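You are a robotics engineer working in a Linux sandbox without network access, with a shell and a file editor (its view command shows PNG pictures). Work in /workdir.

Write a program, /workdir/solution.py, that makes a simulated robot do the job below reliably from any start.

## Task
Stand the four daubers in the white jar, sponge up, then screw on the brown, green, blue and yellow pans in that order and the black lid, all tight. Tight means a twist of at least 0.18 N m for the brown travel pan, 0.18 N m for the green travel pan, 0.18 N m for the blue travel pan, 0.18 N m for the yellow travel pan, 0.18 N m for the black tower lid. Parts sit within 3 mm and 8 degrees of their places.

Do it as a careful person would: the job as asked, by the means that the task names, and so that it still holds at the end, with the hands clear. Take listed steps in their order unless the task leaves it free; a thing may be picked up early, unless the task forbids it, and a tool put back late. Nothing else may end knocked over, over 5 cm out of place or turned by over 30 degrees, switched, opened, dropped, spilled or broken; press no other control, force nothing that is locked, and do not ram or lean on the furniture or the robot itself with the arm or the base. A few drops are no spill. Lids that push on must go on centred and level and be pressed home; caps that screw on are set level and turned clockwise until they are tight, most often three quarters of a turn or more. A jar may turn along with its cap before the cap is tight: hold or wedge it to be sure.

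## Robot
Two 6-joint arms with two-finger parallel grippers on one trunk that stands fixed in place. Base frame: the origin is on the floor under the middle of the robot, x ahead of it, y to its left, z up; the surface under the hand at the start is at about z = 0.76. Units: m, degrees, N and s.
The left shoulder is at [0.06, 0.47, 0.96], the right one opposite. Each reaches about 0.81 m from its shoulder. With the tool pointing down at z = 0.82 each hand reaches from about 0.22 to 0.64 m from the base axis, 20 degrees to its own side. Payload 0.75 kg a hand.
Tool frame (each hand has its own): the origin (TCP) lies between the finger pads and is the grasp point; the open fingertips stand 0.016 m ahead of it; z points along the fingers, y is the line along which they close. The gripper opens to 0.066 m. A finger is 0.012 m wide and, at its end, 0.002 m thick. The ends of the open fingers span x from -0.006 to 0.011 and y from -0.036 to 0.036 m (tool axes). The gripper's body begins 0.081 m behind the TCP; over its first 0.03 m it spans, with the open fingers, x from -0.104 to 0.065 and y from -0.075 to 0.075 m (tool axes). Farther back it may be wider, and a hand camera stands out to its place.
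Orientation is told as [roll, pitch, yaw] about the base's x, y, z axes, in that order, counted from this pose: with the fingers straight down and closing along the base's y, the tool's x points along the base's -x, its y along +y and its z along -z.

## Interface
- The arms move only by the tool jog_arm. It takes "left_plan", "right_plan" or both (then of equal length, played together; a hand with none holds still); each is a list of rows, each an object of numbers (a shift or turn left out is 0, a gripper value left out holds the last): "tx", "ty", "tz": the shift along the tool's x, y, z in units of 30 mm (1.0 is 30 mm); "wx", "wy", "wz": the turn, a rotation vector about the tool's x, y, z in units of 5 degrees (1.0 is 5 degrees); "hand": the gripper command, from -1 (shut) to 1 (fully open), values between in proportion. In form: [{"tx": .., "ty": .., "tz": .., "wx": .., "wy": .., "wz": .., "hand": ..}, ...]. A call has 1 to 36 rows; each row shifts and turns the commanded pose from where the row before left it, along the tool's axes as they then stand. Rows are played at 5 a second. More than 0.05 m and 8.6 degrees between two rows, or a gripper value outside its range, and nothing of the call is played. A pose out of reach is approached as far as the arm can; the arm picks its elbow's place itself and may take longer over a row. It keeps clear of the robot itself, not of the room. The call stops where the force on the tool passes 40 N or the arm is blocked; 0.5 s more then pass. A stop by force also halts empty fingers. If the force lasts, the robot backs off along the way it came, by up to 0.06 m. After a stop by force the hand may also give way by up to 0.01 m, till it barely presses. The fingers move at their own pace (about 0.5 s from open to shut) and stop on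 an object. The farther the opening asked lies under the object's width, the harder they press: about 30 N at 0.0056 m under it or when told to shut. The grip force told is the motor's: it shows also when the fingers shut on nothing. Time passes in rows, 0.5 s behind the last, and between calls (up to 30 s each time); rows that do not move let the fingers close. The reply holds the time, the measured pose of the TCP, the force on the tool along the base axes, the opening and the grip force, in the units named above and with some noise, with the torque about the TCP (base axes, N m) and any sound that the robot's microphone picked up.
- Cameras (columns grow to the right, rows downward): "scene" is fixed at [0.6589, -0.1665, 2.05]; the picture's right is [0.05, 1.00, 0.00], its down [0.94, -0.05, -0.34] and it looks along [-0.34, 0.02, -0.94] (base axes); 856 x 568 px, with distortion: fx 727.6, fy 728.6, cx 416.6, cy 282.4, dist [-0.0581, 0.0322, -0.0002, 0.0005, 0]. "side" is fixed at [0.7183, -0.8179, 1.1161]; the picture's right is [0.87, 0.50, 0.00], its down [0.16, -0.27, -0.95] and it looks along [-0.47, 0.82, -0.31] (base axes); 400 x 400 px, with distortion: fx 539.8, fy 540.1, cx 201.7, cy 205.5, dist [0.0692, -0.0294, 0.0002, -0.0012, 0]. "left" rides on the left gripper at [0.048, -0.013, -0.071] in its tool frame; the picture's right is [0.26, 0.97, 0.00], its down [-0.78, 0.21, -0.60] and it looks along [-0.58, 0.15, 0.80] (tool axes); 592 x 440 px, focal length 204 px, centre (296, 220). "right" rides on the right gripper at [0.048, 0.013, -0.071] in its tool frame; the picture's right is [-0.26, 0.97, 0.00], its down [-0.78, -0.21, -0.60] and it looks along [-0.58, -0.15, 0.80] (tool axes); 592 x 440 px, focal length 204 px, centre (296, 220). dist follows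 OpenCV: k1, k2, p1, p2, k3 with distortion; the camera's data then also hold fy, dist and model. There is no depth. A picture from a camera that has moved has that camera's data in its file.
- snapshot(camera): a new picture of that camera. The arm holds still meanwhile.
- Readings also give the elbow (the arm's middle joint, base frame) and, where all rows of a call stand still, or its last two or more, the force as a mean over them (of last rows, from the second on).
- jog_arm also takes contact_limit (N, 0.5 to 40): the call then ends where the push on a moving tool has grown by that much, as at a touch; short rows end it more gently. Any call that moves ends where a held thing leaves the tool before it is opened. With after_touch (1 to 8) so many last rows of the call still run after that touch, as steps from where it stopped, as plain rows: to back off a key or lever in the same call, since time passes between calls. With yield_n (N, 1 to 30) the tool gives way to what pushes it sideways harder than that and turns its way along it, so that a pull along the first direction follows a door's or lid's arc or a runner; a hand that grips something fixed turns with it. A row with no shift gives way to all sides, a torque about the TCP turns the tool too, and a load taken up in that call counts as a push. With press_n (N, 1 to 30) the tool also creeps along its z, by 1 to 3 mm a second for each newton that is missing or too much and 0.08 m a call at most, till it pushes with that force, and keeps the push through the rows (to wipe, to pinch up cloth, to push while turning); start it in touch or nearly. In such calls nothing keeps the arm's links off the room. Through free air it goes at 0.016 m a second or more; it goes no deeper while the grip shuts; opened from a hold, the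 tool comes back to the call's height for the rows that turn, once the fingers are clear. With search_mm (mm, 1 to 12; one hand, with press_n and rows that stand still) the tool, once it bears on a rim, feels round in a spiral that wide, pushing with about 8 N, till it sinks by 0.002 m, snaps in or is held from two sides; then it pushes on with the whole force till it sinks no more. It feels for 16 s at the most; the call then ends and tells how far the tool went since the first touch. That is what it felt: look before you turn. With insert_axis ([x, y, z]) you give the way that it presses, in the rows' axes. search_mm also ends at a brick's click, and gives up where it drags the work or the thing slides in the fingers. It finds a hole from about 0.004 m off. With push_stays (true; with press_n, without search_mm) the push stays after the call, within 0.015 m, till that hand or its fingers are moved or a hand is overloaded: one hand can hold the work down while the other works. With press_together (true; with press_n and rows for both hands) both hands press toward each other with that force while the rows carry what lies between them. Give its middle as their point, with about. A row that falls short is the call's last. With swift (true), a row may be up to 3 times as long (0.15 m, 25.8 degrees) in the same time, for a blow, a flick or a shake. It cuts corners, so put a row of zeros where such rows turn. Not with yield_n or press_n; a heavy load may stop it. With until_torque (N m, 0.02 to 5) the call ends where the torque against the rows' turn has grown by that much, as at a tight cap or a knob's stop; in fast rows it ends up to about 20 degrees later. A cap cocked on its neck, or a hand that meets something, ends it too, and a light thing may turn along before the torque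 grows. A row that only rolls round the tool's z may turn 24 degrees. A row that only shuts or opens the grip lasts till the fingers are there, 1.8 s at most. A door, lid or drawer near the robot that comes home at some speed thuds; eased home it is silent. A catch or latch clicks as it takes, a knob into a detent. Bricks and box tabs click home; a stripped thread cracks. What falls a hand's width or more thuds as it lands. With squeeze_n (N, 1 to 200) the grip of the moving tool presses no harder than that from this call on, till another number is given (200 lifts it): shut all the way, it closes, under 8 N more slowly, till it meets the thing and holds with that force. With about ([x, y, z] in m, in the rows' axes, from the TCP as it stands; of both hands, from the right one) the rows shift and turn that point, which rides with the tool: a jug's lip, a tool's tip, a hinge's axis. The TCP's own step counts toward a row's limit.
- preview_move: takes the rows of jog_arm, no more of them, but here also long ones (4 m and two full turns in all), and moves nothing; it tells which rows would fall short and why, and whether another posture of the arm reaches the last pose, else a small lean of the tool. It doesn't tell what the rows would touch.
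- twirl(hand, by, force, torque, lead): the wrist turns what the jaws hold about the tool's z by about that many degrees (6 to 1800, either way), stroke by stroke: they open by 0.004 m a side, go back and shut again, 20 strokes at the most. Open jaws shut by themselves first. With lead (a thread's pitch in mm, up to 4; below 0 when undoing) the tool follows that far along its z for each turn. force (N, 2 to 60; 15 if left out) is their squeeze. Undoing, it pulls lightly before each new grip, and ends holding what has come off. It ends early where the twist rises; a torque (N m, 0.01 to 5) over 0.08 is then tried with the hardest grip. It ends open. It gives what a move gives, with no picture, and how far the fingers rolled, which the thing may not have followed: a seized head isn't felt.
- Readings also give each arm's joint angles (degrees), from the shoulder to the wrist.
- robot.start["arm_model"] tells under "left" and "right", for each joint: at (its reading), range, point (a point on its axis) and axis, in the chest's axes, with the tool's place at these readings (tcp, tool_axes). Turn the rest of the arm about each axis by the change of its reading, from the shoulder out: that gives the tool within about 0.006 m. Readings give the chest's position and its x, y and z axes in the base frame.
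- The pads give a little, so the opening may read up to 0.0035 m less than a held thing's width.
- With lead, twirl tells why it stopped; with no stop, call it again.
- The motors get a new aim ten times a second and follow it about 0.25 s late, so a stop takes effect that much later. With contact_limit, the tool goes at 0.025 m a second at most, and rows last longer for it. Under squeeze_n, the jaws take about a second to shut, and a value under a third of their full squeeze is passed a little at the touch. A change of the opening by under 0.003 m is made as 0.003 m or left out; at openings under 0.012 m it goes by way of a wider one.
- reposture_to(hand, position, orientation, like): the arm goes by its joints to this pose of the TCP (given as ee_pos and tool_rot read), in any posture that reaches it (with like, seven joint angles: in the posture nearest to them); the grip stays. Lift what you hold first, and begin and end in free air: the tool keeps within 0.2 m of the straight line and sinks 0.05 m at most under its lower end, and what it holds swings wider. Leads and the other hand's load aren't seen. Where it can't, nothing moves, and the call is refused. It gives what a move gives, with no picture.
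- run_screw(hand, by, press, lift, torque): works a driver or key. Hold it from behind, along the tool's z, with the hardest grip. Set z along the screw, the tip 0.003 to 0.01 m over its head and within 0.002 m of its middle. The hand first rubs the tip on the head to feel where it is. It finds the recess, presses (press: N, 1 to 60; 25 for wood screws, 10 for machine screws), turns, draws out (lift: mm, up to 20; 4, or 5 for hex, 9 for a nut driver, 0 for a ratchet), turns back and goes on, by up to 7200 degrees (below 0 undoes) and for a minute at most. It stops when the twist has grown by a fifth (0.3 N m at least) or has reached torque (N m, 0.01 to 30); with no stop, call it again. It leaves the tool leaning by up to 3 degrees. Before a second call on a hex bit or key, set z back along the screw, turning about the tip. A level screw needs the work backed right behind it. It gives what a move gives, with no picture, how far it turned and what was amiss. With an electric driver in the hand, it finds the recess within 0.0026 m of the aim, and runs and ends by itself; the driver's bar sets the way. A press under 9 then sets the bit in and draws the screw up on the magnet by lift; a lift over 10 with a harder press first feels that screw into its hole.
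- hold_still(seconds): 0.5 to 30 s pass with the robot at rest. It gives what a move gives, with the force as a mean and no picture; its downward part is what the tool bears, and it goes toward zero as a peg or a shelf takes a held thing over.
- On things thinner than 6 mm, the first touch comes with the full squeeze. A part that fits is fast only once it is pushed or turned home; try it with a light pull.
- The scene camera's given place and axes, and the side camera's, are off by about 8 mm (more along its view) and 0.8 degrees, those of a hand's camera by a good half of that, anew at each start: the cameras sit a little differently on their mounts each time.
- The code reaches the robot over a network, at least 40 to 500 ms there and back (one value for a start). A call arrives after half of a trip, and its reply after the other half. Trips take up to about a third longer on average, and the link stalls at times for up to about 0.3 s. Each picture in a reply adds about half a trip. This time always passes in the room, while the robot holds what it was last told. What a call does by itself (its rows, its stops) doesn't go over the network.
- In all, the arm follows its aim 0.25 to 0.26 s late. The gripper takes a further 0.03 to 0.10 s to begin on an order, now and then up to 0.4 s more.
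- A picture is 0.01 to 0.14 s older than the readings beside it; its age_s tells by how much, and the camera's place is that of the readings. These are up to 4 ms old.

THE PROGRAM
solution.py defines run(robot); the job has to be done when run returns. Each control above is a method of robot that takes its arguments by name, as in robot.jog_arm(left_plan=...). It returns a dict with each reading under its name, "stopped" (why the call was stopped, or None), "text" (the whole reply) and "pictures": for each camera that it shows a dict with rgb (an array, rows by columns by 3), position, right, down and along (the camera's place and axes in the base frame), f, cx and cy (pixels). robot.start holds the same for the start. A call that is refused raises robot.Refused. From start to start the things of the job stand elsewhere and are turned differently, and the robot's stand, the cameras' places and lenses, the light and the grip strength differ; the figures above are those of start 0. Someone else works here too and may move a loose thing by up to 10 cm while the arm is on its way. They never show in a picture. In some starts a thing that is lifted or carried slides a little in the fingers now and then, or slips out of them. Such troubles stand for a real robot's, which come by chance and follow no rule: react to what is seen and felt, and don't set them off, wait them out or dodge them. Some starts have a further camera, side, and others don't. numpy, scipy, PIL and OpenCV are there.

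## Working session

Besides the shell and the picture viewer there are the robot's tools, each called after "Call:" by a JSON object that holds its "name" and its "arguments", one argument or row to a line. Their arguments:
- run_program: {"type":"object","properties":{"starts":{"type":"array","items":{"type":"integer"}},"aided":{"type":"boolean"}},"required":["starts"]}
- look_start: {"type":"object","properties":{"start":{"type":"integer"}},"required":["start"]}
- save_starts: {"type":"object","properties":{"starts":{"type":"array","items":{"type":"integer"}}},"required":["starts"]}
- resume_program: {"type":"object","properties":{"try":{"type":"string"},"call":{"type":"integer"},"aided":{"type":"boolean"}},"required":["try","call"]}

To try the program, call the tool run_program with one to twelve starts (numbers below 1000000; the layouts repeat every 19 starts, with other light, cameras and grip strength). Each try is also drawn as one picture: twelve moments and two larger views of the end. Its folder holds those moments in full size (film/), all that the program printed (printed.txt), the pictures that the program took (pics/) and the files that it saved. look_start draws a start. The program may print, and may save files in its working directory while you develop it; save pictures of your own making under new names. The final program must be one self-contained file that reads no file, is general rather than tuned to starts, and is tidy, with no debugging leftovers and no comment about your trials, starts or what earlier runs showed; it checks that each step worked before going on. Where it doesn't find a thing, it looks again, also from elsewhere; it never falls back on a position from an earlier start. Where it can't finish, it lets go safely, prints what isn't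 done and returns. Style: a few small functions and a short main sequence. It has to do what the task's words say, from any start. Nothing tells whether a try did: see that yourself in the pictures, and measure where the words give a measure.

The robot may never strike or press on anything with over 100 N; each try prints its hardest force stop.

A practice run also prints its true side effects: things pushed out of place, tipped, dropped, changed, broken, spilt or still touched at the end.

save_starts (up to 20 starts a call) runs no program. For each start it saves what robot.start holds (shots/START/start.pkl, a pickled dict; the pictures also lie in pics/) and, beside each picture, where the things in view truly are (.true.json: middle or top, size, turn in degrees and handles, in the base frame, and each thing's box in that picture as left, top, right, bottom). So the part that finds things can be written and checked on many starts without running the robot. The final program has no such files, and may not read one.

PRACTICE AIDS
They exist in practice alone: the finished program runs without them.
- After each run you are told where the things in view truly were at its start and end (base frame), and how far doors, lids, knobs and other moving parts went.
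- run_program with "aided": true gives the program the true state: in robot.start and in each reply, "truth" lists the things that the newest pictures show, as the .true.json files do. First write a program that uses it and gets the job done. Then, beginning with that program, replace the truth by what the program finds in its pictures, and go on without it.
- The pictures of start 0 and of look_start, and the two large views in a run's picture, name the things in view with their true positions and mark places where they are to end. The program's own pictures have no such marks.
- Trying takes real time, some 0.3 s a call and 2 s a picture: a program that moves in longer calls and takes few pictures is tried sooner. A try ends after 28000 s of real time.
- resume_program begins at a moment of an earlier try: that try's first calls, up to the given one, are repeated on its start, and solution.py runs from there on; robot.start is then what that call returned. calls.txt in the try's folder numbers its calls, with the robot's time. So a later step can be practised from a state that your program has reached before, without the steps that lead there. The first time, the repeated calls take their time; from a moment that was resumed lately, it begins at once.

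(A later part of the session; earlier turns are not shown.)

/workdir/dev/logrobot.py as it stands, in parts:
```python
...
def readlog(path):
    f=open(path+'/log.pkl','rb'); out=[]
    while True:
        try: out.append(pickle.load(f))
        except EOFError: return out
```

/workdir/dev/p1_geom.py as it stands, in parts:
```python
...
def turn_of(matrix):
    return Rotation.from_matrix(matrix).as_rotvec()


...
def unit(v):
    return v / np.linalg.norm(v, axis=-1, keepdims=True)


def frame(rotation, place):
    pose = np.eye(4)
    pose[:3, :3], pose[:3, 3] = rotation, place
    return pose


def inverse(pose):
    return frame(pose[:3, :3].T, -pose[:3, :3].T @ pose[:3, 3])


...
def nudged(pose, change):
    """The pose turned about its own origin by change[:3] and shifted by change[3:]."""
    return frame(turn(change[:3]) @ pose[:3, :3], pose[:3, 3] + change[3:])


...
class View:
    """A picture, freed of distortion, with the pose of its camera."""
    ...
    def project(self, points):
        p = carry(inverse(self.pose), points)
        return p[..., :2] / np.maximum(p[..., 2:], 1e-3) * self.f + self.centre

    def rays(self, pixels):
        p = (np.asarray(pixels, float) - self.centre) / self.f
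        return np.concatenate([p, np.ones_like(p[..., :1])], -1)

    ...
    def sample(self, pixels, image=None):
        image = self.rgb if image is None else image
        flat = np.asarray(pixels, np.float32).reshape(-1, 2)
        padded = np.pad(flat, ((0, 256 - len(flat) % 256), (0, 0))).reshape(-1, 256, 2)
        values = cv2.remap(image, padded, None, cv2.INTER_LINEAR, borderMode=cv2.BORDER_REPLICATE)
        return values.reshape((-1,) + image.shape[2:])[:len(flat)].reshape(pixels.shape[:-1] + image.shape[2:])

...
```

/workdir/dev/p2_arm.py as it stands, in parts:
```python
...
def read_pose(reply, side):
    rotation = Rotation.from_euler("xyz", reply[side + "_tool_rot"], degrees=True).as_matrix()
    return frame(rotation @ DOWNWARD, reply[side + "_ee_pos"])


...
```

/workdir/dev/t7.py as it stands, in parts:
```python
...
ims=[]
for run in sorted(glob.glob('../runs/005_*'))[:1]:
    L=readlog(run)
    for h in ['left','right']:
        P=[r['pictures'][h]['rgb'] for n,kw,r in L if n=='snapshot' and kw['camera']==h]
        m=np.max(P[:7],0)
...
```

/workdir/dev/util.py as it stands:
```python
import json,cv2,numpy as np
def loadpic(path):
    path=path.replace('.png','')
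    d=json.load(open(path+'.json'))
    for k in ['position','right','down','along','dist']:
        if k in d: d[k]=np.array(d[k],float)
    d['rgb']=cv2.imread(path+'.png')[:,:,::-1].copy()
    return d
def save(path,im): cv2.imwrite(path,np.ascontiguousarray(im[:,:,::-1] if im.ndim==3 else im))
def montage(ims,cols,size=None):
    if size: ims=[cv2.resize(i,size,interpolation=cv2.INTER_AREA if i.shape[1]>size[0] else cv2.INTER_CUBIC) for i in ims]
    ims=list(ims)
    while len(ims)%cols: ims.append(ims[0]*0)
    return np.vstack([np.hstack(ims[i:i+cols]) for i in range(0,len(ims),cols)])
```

View /tmp/a.png

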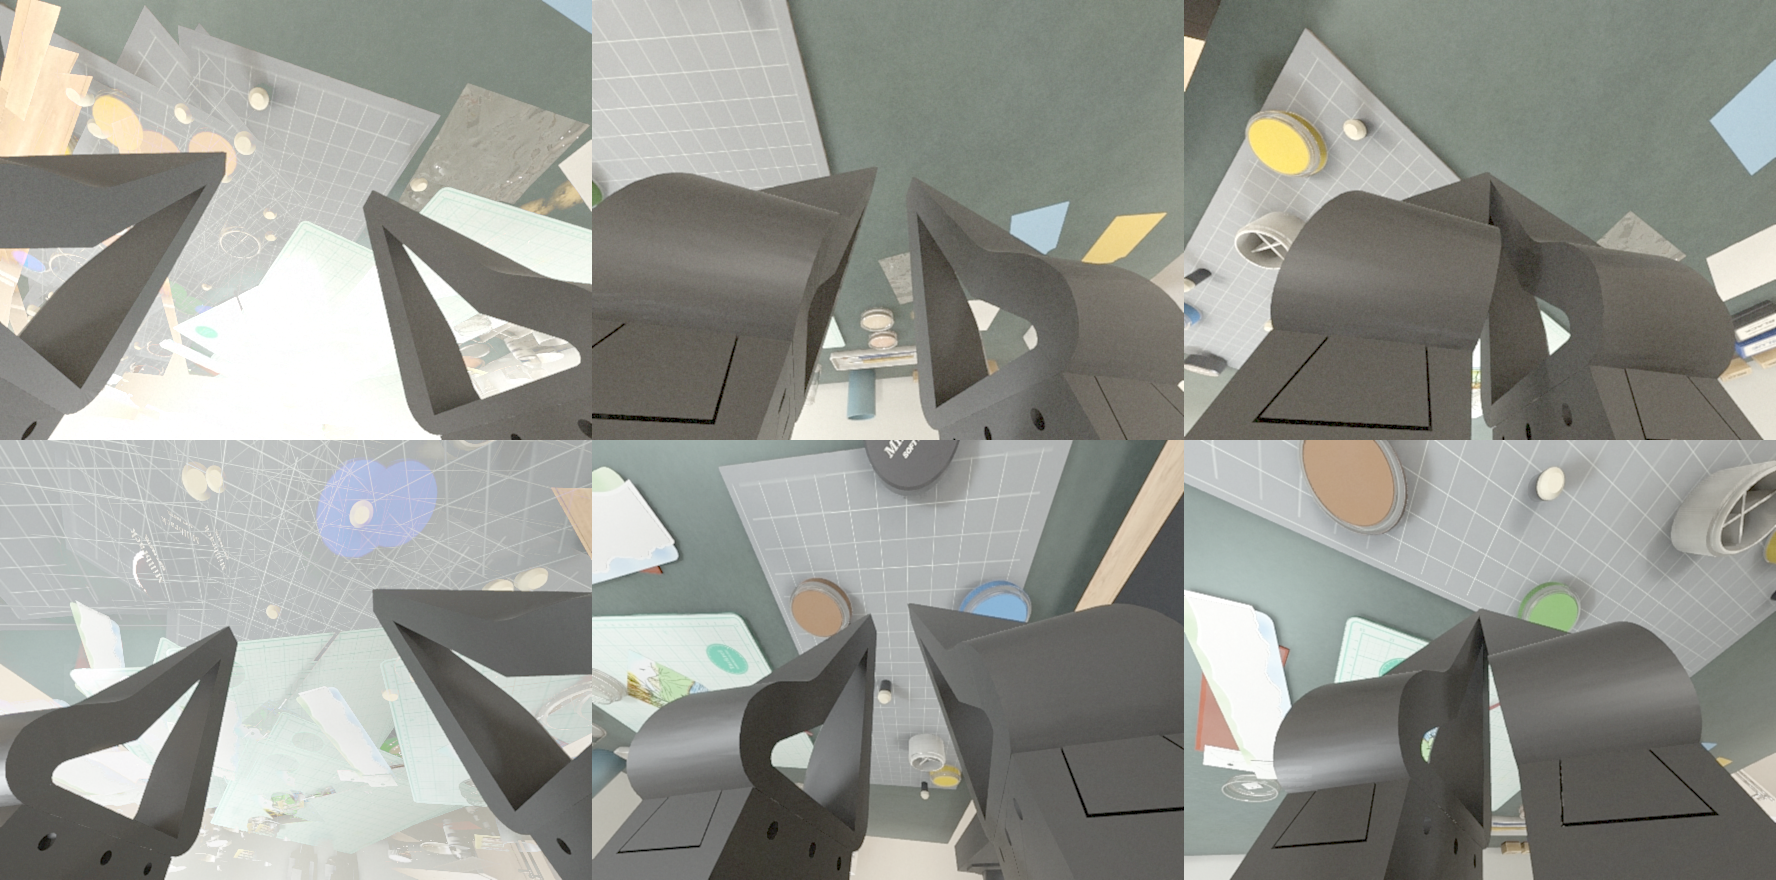

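```bash
cd /workdir/dev; cat > t8.py <<'E'
from util import *; from logrobot import readlog; from p2_arm import *
import glob,pickle
np.set_printoptions(suppress=True,linewidth=200,precision=1)
def corners(img,h):
    g=img.astype('f4').mean(2)
    if h=='left': g=g[:,::-1].copy()
    gb=cv2.GaussianBlur(g,(0,0),.7)
    lg=np.log(gb+5)
    out=[]
    dark=(gb<.55*np.median(gb[60:150,200:400])).astype('u1')
    dark=cv2.morphologyEx(dark,cv2.MORPH_OPEN,np.ones((3,3)))
    n,lab,st,_=cv2.connectedComponentsWithStats(dark)
    for side in (0,1):
        k=lab[330,190] if side==0 else lab[300,520]
        if k==0: return None
        m=(lab==k); m[:, 300:] &= side==1; m[:,:300] &= side==0; m[300:]=0
        c=max(cv2.findContours(m.astype('u1'),cv2.RETR_EXTERNAL,cv2.CHAIN_APPROX_NONE)[0],key=len)[:,0].astype(float)
        A=c[np.argmax(c@([.3,-1] if side==0 else [-1,-1]))]; B=c[np.argmax(c@([1,-.15] if side==0 else [-1,.25]))]
        def edge(p,q):
            for it in range(3):
                d=unit(q-p); nn=np.array([d[1],-d[0]])*(1 if side==0 else -1)
                P=p+(q-p)*np.linspace(0,1,20)[:,None]; s=np.linspace(-5,5,41)
                S=P[:,None]+s[:,None]*nn
                v=cv2.remap(gb,S.astype('f4'),None,cv2.INTER_LINEAR); dv=np.maximum(np.gradient(v,axis=1),0)**2
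                o=(dv*s).sum(1)/dv.sum(1); Q=P+o[:,None]*nn
                l=cv2.fitLine(Q.astype('f4'),cv2.DIST_HUBER,.3,.001,.001)[:,0]
                p=l[2:]+l[:2]*((p-l[2:])@l[:2]); q=l[2:]+l[:2]*((q-l[2:])@l[:2])
            return np.cross(np.r_[p,1],np.r_[q,1]),unit(q-p)
        up=unit(np.array([-1,.58]) if side==0 else np.array([1,.03])); dn=unit(np.array([-.2,1]) if side==0 else np.array([.55,1]))
        l1,d1=edge(A+up*50,A+up*5); l1,d1=edge(A-d1*60,A-d1*5)
        l2,d2=edge(A+(B-A)*.2,A+(B-A)*.8)
        l3,d3=edge(B+dn*5,B+dn*50); l3,d3=edge(B+d3*5,B+d3*70)
        a=np.cross(l1,l2); b=np.cross(l2,l3); a=a[:2]/a[2]; b=b[:2]/b[2]
        out+=[a-d1*60,a,b,b+d3*70]
    return np.array(out)
res=[];ims=[]
for run in sorted(glob.glob('../runs/005_*')):
    L=readlog(run)
    for h in ['left','right']:
        P=[r['pictures'][h]['rgb'] for n,kw,r in L if n=='snapshot' and kw['camera']==h]
        m=np.sort(P[:7],0)[-2]
        c=corners(m,h)
        if c is None: print('none'); continue
        print(run[-3:],h[0],c[[1,2,5,6]].ravel()); res.append((run,h,c))
        if h=='left': m=m[:,::-1]
        im=cv2.resize((255*(m/255.)**.6).astype('u1')[130:290,160:440],None,fx=1.5,fy=1.5)
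        for p in c: cv2.circle(im,tuple(np.round((p-[160,130]+.5)*1.5-.5).astype(int)),2,(255,0,0),-1)
        ims.append(im)
save('/tmp/a.png',montage(ims,4)); pickle.dump(res,open('/tmp/c8.pkl','wb'))
E
python3 t8.py
```

```text
none
rt0 r [228.4 185.  237.5 202.7 371.6 148.3 372.9 171. ]
t12 l [ 57.6  -0.3 226.4 202.3 374.4 137.2 375.2 162.6]
t12 r [230.4 196.5 238.3 212.1 356.  165.4 357.4 184.3]
t14 l [204.1  -0.6 302.  235.1 361.3 166.4 362.7 185.8]
none
none
t15 r [220.6 184.7 229.9 201.9 359.2 148.5 360.2 169.8]
rt2 l [228.9 193.6 237.1 209.5 360.  162.4 361.9 183.4]
rt2 r [231.7 188.8 239.8 205.3 440.8  60.6 361.3 169.4]
none
rt3 r [223.5 193.1 278.2 287.3 365.7 156.8 366.9 178.6]
rt5 l [212.7 209.2 222.1 225.4 349.5 175.5 351.5 195.9]
rt5 r [234.  183.8 242.3 201.6 372.8 149.1 373.5 171.2]
rt8 l [  nan   nan 234.2 219.2 363.6 175.  364.8 196.1]/workdir/dev/t8.py:25: RuntimeWarning: invalid value encountered in divide
  o=(dv*s).sum(1)/dv.sum(1); Q=P+o[:,None]*nn
/workdir/dev/p1_geom.py:32: RuntimeWarning: invalid value encountered in divide
  return v / np.linalg.norm(v, axis=-1, keepdims=True)
/workdir/dev/t8.py:47: RuntimeWarning: invalid value encountered in cast
  for p in c: cv2.circle(im,tuple(np.round((p-[160,130]+.5)*1.5-.5).astype(int)),2,(255,0,0),-1)
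Traceback (most recent call last):
  File "/workdir/dev/t8.py", line 47, in <module>
    for p in c: cv2.circle(im,tuple(np.round((p-[160,130]+.5)*1.5-.5).astype(int)),2,(255,0,0),-1)
                ~~~~~~~~~~^^^^^^^^^^^^^^^^^^^^^^^^^^^^^^^^^^^^^^^^^^^^^^^^^^^^^^^^^^^^^^^^^^^^^^^^
cv2.error: OpenCV(4.12.0) :-1: error: (-5:Bad argument) in function 'circle'
> Overload resolution failed:
>  - Can't parse 'center'. Sequence item with index 0 has a wrong type
>  - Can't parse 'center'. Sequence item with index 0 has a wrong type
```

```bash
cd /workdir/dev; cat > t8.py <<'E'
from util import *; from logrobot import readlog; from p2_arm import *
import glob,pickle
np.set_printoptions(suppress=True,linewidth=200,precision=1)
items=[];Ms={'left':[],'right':[]}
for run in sorted(glob.glob('../runs/005_*')):
    L=readlog(run)
    for h in ['left','right']:
        P=[];W=[]
        for n,kw,r in L:
            if n=='jog_arm': last=r
            if n=='snapshot' and kw['camera']==h:
                P.append(View(r['pictures'][h])); W.append(last[h+'_gripper_width']); Ms[h].append(inverse(read_pose(last,h))@P[-1].told)
        m=np.sort([p.rgb for p in P[:7]],0)[-2]
        items.append((run,h,[(m,W[6]),(P[7].rgb,W[7]),(P[8].rgb,W[8])],P[0]))
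print([w for _,w in items[0][2]])
M={h:frame(Rotation.from_matrix(np.array(Ms[h])[:,:3,:3]).mean().as_matrix(),np.mean(Ms[h],0)[:3,3]) for h in Ms}
for h in M: print(np.round(M[h][:3,3]*1e3,2).tolist(),np.round(turn_of(M[h][:3,:3]),4).tolist())
v=items[1][3]; v.pose=nudged(M['right'],np.r_[0,0,0,-.0044,-.0037,-.0003])
def back(px,y):
    r=v.pose[:3,:3]@v.rays(px); return v.pose[:3,3]+r*(y-v.pose[1,3])/r[1]
print(back([228.4,185],-.033)*1e3,back([237.5,202.7],-.033)*1e3,back([371.6,148.3],.033)*1e3,back([372.9,171],.033)*1e3, back([200,370],-.033)*1e3,back([480,340],.033)*1e3)
def tri(p1,p2):
    r1=v.pose[:3,:3]@v.rays(p1); r2=(v.pose[:3,:3]@v.rays(p2))*[1,-1,1]; c1=v.pose[:3,3]; c2=c1*[1,-1,1]
    s=np.linalg.lstsq(np.c_[r1,-r2],c2-c1,rcond=None)[0]; return (c1+r1*s[0])*1e3,(c2+r2*s[1])*1e3
print(tri([228.4,185],[371.6,148.3]),tri([237.5,202.7],[372.9,171]))
pickle.dump((items,M),open('/tmp/c8.pkl','wb'))
E
python3 t8.py
```

```text
[0.0659, 0.04, 0.0159]
[48.29, -12.88, -71.07] [-0.5437, -0.4185, 1.2641]
[48.05, 12.9, -71.19] [-0.4483, -0.5821, 1.7592]
[  8.7 -33.   16. ] [ -1.6 -33.   16.1] [ 9.5 33.  14.4] [-0.6 33.  13.9] [-13.7 -33.  -51.3] [ -6.5  33.  -53.7]
(array([  7.8, -34.1,  18.2]), array([  8. , -34.1,  18.3])) (array([ -3.1, -34.4,  19. ]), array([ -3.2, -34.4,  18.9]))
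```

```bash
cd /workdir/dev; cat > t9.py <<'E'
from util import *; from p2_arm import *
import pickle,itertools
np.set_printoptions(suppress=True,linewidth=200,precision=1)
items,M=pickle.load(open('/tmp/c8.pkl','rb'))
# finger outline at +y, inner face at y=0: outer, A, B, inner
G=np.array([[.016,.012,-.008],[.008,0,.016],[-.002,0,.016],[-.007,0,-.025]])
def outline(G,w,n=12):
    P=[];D=[]
    for s in (1,-1):
        g=(G+[0,w/2,0])*[1,s,1]
        for k,(a,b) in enumerate(zip(g,g[1:])):
            if k==1 and w<.06 and s==1: t=np.zeros(0)
            elif w<.03 and k!=1: t=np.linspace(.6,.9,n) if k==0 else np.zeros(0)
            else: t=np.linspace(.15,.85,n)
            for u in t: P.append(a+(b-a)*u); D.append((b-a)*s)
    return np.array(P),unit(np.array(D))
def proj(v,pose,G,w):
    v.pose=pose; P,D=outline(G,w); p=v.project(P); d=unit(v.project(P+D*1e-4)-p)
    return p,np.c_[-d[:,1],d[:,0]]
v=items[1][3]; v.pose=nudged(M['right'],np.r_[0,0,0,-.0044,-.0037,-.0003])
def tri(p1,p2):
    pass
# initial outer point from two silhouette lines
def res0(x):
    g=G.copy(); g[0,:2]=x[:2]; g[3,0]=x[2]; o=[]
    for s,i,a,b in [(1,0,[371.6,148.3],[500,149.5]),(-1,0,[228.4,185],[150,233]),(1,3,[372.9,171],[470,340]),(-1,3,[237.5,202.7],[200,385])]:
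        p=v.project((g[i]+[0,.033,0])*[1,s,1]); d=unit(np.array(b)-a); o.append(d[0]*(p-a)[1]-d[1]*(p-a)[0])
    return o
x=least_squares(res0,[.016,.012,-.007]).x; G[0,:2]=x[:2]; G[3,0]=x[2]; print(G*1e3)
X=[]
for run,h,ims,v in items:
    g=np.log(cv2.GaussianBlur(ims[0][0].mean(2),(0,0),1.5)+8); best=(-9,0)
    P,D=outline(G,.066); v.pose=M[h]; p,nn=proj(v,M[h],G,.066)
    S=np.array(list(itertools.product(np.arange(-.012,.0121,.001),repeat=3)))
    p=v.project(P[None]-S[:,None]); sc=np.clip(v.sample(p+nn*3,g)-v.sample(p-nn*3,g),-.3,.6).mean(1)
    X.append(np.r_[0,0,0,S[sc.argmax()]]); print(run[-3:],h[0],S[sc.argmax()]*1e3,round(sc.max(),2))
X=np.array(X)
for it,reach in enumerate([5,4,3,3]):
    obs=[]
    for i,(run,h,ims,v) in enumerate(items):
        for im,w in ims[:2 if it<2 else 3]:
            g=cv2.GaussianBlur(im.mean(2),(0,0),.8)
            p,nn=proj(v,nudged(M[h],X[i]),G,w); s=np.linspace(-reach,reach,33)
            val=v.sample(p[:,None]+s[:,None]*nn[:,None],g); dv=np.maximum(np.gradient(val,axis=1),1e-3)**3
            o=(dv*s).sum(1)/dv.sum(1); ok=val[:,-1]>1.5*val[:,0]+8
            obs.append((i,h,v,w,p+o[:,None]*nn,nn,ok))
    def res(x):
        g=G.copy(); g[[0,0,1,1,2,2,3,3,1],[0,1,0,1,0,1,0,1,2]]=x[:9]; g[2,2]=x[8]; Y=x[9:].reshape(-1,6); out=[]
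        for i,h,v,w,q,nn,ok in obs: out.append(((proj(v,nudged(M[h],Y[i]),g,w)[0]-q)*nn).sum(1)[ok]/.6)
        res.g=g; res.o=out
        return np.r_[np.concatenate(out),(Y/np.r_[[.005]*3,[.003]*3]).ravel()]
    x0=np.r_[G[[0,0,1,1,2,2,3,3,1],[0,1,0,1,0,1,0,1,2]],X.ravel()]
    s=least_squares(res,x0,loss='soft_l1',x_scale=.001,max_nfev=8); res(s.x); G=res.g; X=s.x[9:].reshape(-1,6)
    print(it,np.median(np.abs(np.concatenate(res.o)))*.6,np.round(G*1e3,2).tolist())
for (run,h,_,_),x in zip(items,X): print(run[-3:],h[0],np.degrees(x[:3]),x[3:]*1e3)
pickle.dump((G,{(run,h):x for (run,h,_,_),x in zip(items,X)}),open('/tmp/c9.pkl','wb'))
E
time python3 t9.py
```

```text
[[  54.7 -138.1   -8. ]
 [   8.     0.    16. ]
 [  -2.     0.    16. ]
 [  -8.4    0.   -25. ]]
rt0 l [-5.  1.  5.] 0.39
rt0 r [-5. -4.  0.] 0.4
t12 l [-12.   4.   6.] 0.4
t12 r [ 3.  1. -5.] 0.41
t14 l [ 6.  1. -4.] 0.31
t14 r [0. 2. 2.] 0.4
t15 l [ 3. -2.  3.] 0.4
t15 r [-6.  0. -3.] 0.41
rt2 l [ 3.  0. -1.] 0.41
rt2 r [ 0. -2. -7.] 0.4
rt3 l [ 2. -1.  6.] 0.39
rt3 r [-1. -2. -2.] 0.4
rt5 l [ 3. -6.  6.] 0.4
rt5 r [-3. -6. -4.] 0.4
rt8 l [ 4. -1.  7.] 0.4
rt8 r [-1. -4. -6.] 0.4
0 0.14634765749593281 [[54.7, -138.0, -8.0], [8.18, -0.07, 16.22], [-1.34, -0.02, 16.22], [-14.25, 3.11, -25.0]]
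1 0.08511486853040208 [[55.24, -137.5, -8.0], [6.9, 0.0, 16.35], [-1.36, -0.04, 16.35], [-15.98, 3.96, -25.0]]
2 0.08355441533560003 [[55.64, -140.89, -8.0], [6.24, 0.0, 16.35], [-1.83, -0.03, 16.35], [-16.58, 4.04, -25.0]]
3 0.07857291175666026 [[51.72, -124.29, -8.0], [5.79, -0.03, 16.07], [-1.76, -0.05, 16.07], [-16.43, 3.99, -25.0]]
rt0 l [ 0.1  0.1 -0.1] [-6.   0.5  3.5]
rt0 r [ 0.1 -0.  -0.1] [-5.  -4.   0.7]
t12 l [-0.1  0.1  0.2] [-11.7   3.4   6.3]
t12 r [-0.1  0.1  0.1] [ 4.3  1.5 -7. ]
t14 l [-0.4 -0.  -0.1] [ 4.7 -0.4 -5.3]
t14 r [-0.  -0.1 -0.1] [1.3 2.2 2.4]
t15 l [-0.6  0.   0.2] [ 3.4 -3.   2.5]
t15 r [-0.3  0.  -0.1] [-5.3  0.1 -2.1]
rt2 l [-0.5 -0.   0.6] [ 1.8 -0.6 -4. ]
rt2 r [ 0.2 -0.   0. ] [-0.1 -1.4 -5.2]
rt3 l [-0.1 -0.   0.2] [ 1.8 -1.6  4.5]
rt3 r [ 0.3  0.1 -0.3] [-1.6 -1.3 -0.6]
rt5 l [ 0.2  0.  -0.2] [ 2.8 -6.9  4.9]
rt5 r [ 0.4 -0.  -0.2] [-3.2 -4.8 -2.4]
rt8 l [0.4 0.1 0.9] [4.  0.3 4.9]
rt8 r [ 0.1 -0.   0.1] [-1.7 -3.  -5. ]
real	0m37.629s
user	0m35.861s
sys	0m0.522s
```

```bash
cd /workdir/dev; cat > t10.py <<'E'
from util import *; from p2_arm import *
import pickle,itertools
np.set_printoptions(suppress=True,linewidth=200,precision=1)
items,M=pickle.load(open('/tmp/c8.pkl','rb')); G0,XX=pickle.load(open('/tmp/c9.pkl','rb'))
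X=np.array([XX[(r,h)] for r,h,_,_ in items])
def outline(G,w,h,n=12):
    P=[];D=[]
    for s,g in zip((1,-1),G):
        s2=s*(1 if h=='right' else -1)
        g=(g+[0,w/2,0])*[1,s2,1]
        for k,(a,b) in enumerate(zip(g,g[1:])):
            t=np.linspace(.15,.85,n) if not(k==1 and w<.06 and s==1) else []
            for u in t: P.append(a+(b-a)*u); D.append((b-a)*s2)
    return np.array(P),unit(np.array(D))
def proj(v,pose,G,w,h):
    v.pose=pose; P,D=outline(G,w,h); p=v.project(P); d=unit(v.project(P+D*1e-4)-p)
    return p,np.c_[-d[:,1],d[:,0]]
v=items[1][3]; v.pose=nudged(M['right'],X[1])
G=np.array([G0,G0])
def back(px,z):
    r=v.pose[:3,:3]@v.rays(px); return v.pose[:3,3]+r*(z-v.pose[2,3])/r[2]
G[0,0]=back([450,149],-.008)-[0,.033,0]; G[1,0]=back([165,224],-.008)*[1,-1,1]-[0,.033,0]; print(G[:,0]*1e3)
for it,reach in enumerate([6,4,3,3]):
    obs=[]
    for i,(run,h,ims,v) in enumerate(items):
        for im,w in ims[:1 if it<1 else 2]:
            g=cv2.GaussianBlur(im.mean(2),(0,0),.8)
            p,nn=proj(v,nudged(M[h],X[i]),G,w,h); s=np.linspace(-reach,reach,33)
            val=v.sample(p[:,None]+s[:,None]*nn[:,None],g); dv=np.maximum(np.gradient(val,axis=1),1e-3)**3
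            o=(dv*s).sum(1)/dv.sum(1); ok=val[:,-1]>1.5*val[:,0]+8
            obs.append((i,h,v,w,p+o[:,None]*nn,nn,ok))
    g0=G.copy()
    def res(x):
        g=g0.copy(); g[:,:,:2]+=x[:16].reshape(2,4,2); g[:,1:3,2]+=x[16]; Y=x[17:].reshape(-1,6); out=[]
        for i,h,v,w,q,nn,ok in obs: out.append(((proj(v,nudged(M[h],Y[i]),g,w,h)[0]-q)*nn).sum(1)[ok]/.6)
        res.g=g; res.o=out
        return np.r_[np.concatenate(out),(Y/np.r_[[.005]*3,[.003]*3]).ravel(),x[:16]/.003,(g[0,1:3]-g[1,1:3]).ravel()/.0001,g[:,1:3,1].ravel()/.0001,(g[0,1,0]-.0062)/.0001,(g[0,1,2]-.016)/.0001]
    s=least_squares(res,np.r_[np.zeros(17),X.ravel()],loss='soft_l1',x_scale=.001,max_nfev=6); res(s.x); G=res.g; X=s.x[17:].reshape(-1,6)
    print(it,np.median(np.abs(np.concatenate(res.o)))*.6,np.abs(np.concatenate(res.o)).mean()*.6)
print(np.round(G*1e3,2).tolist()); print(X[:,3:].mean(0)*1e3)
E
time python3 t10.py; python3 -c "
from util import *; from logrobot import readlog; import glob
ims=[[r['pictures']['scene']['rgb'] for n,kw,r in readlog(run) if n=='snapshot' and kw['camera']=='scene'][0] for run in sorted(glob.glob('../runs/005_*'))]
save('/tmp/a.png',montage(ims,4,(428,284)))"
```

```text
[[11.9 16.2 -8. ]
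 [ 8.8 19.6 -8. ]]
0 0.16885479258010463 0.2837374897386737
1 0.1158798396723223 0.19322122841829617
2 0.08303830547797232 0.1134567211892401
3 0.08050094144225944 0.1094138075146822
[[[10.33, 12.33, -8.0], [6.22, 0.09, 16.0], [-4.33, -0.01, 16.0], [-18.88, 3.87, -25.0]], [[10.71, 11.18, -8.0], [5.96, 0.04, 16.0], [-4.31, 0.03, 16.0], [-18.69, 4.05, -25.0]]]
[-3.1 -1.3 -0.4]
real	0m18.517s
user	0m19.547s
sys	0m0.240s
```

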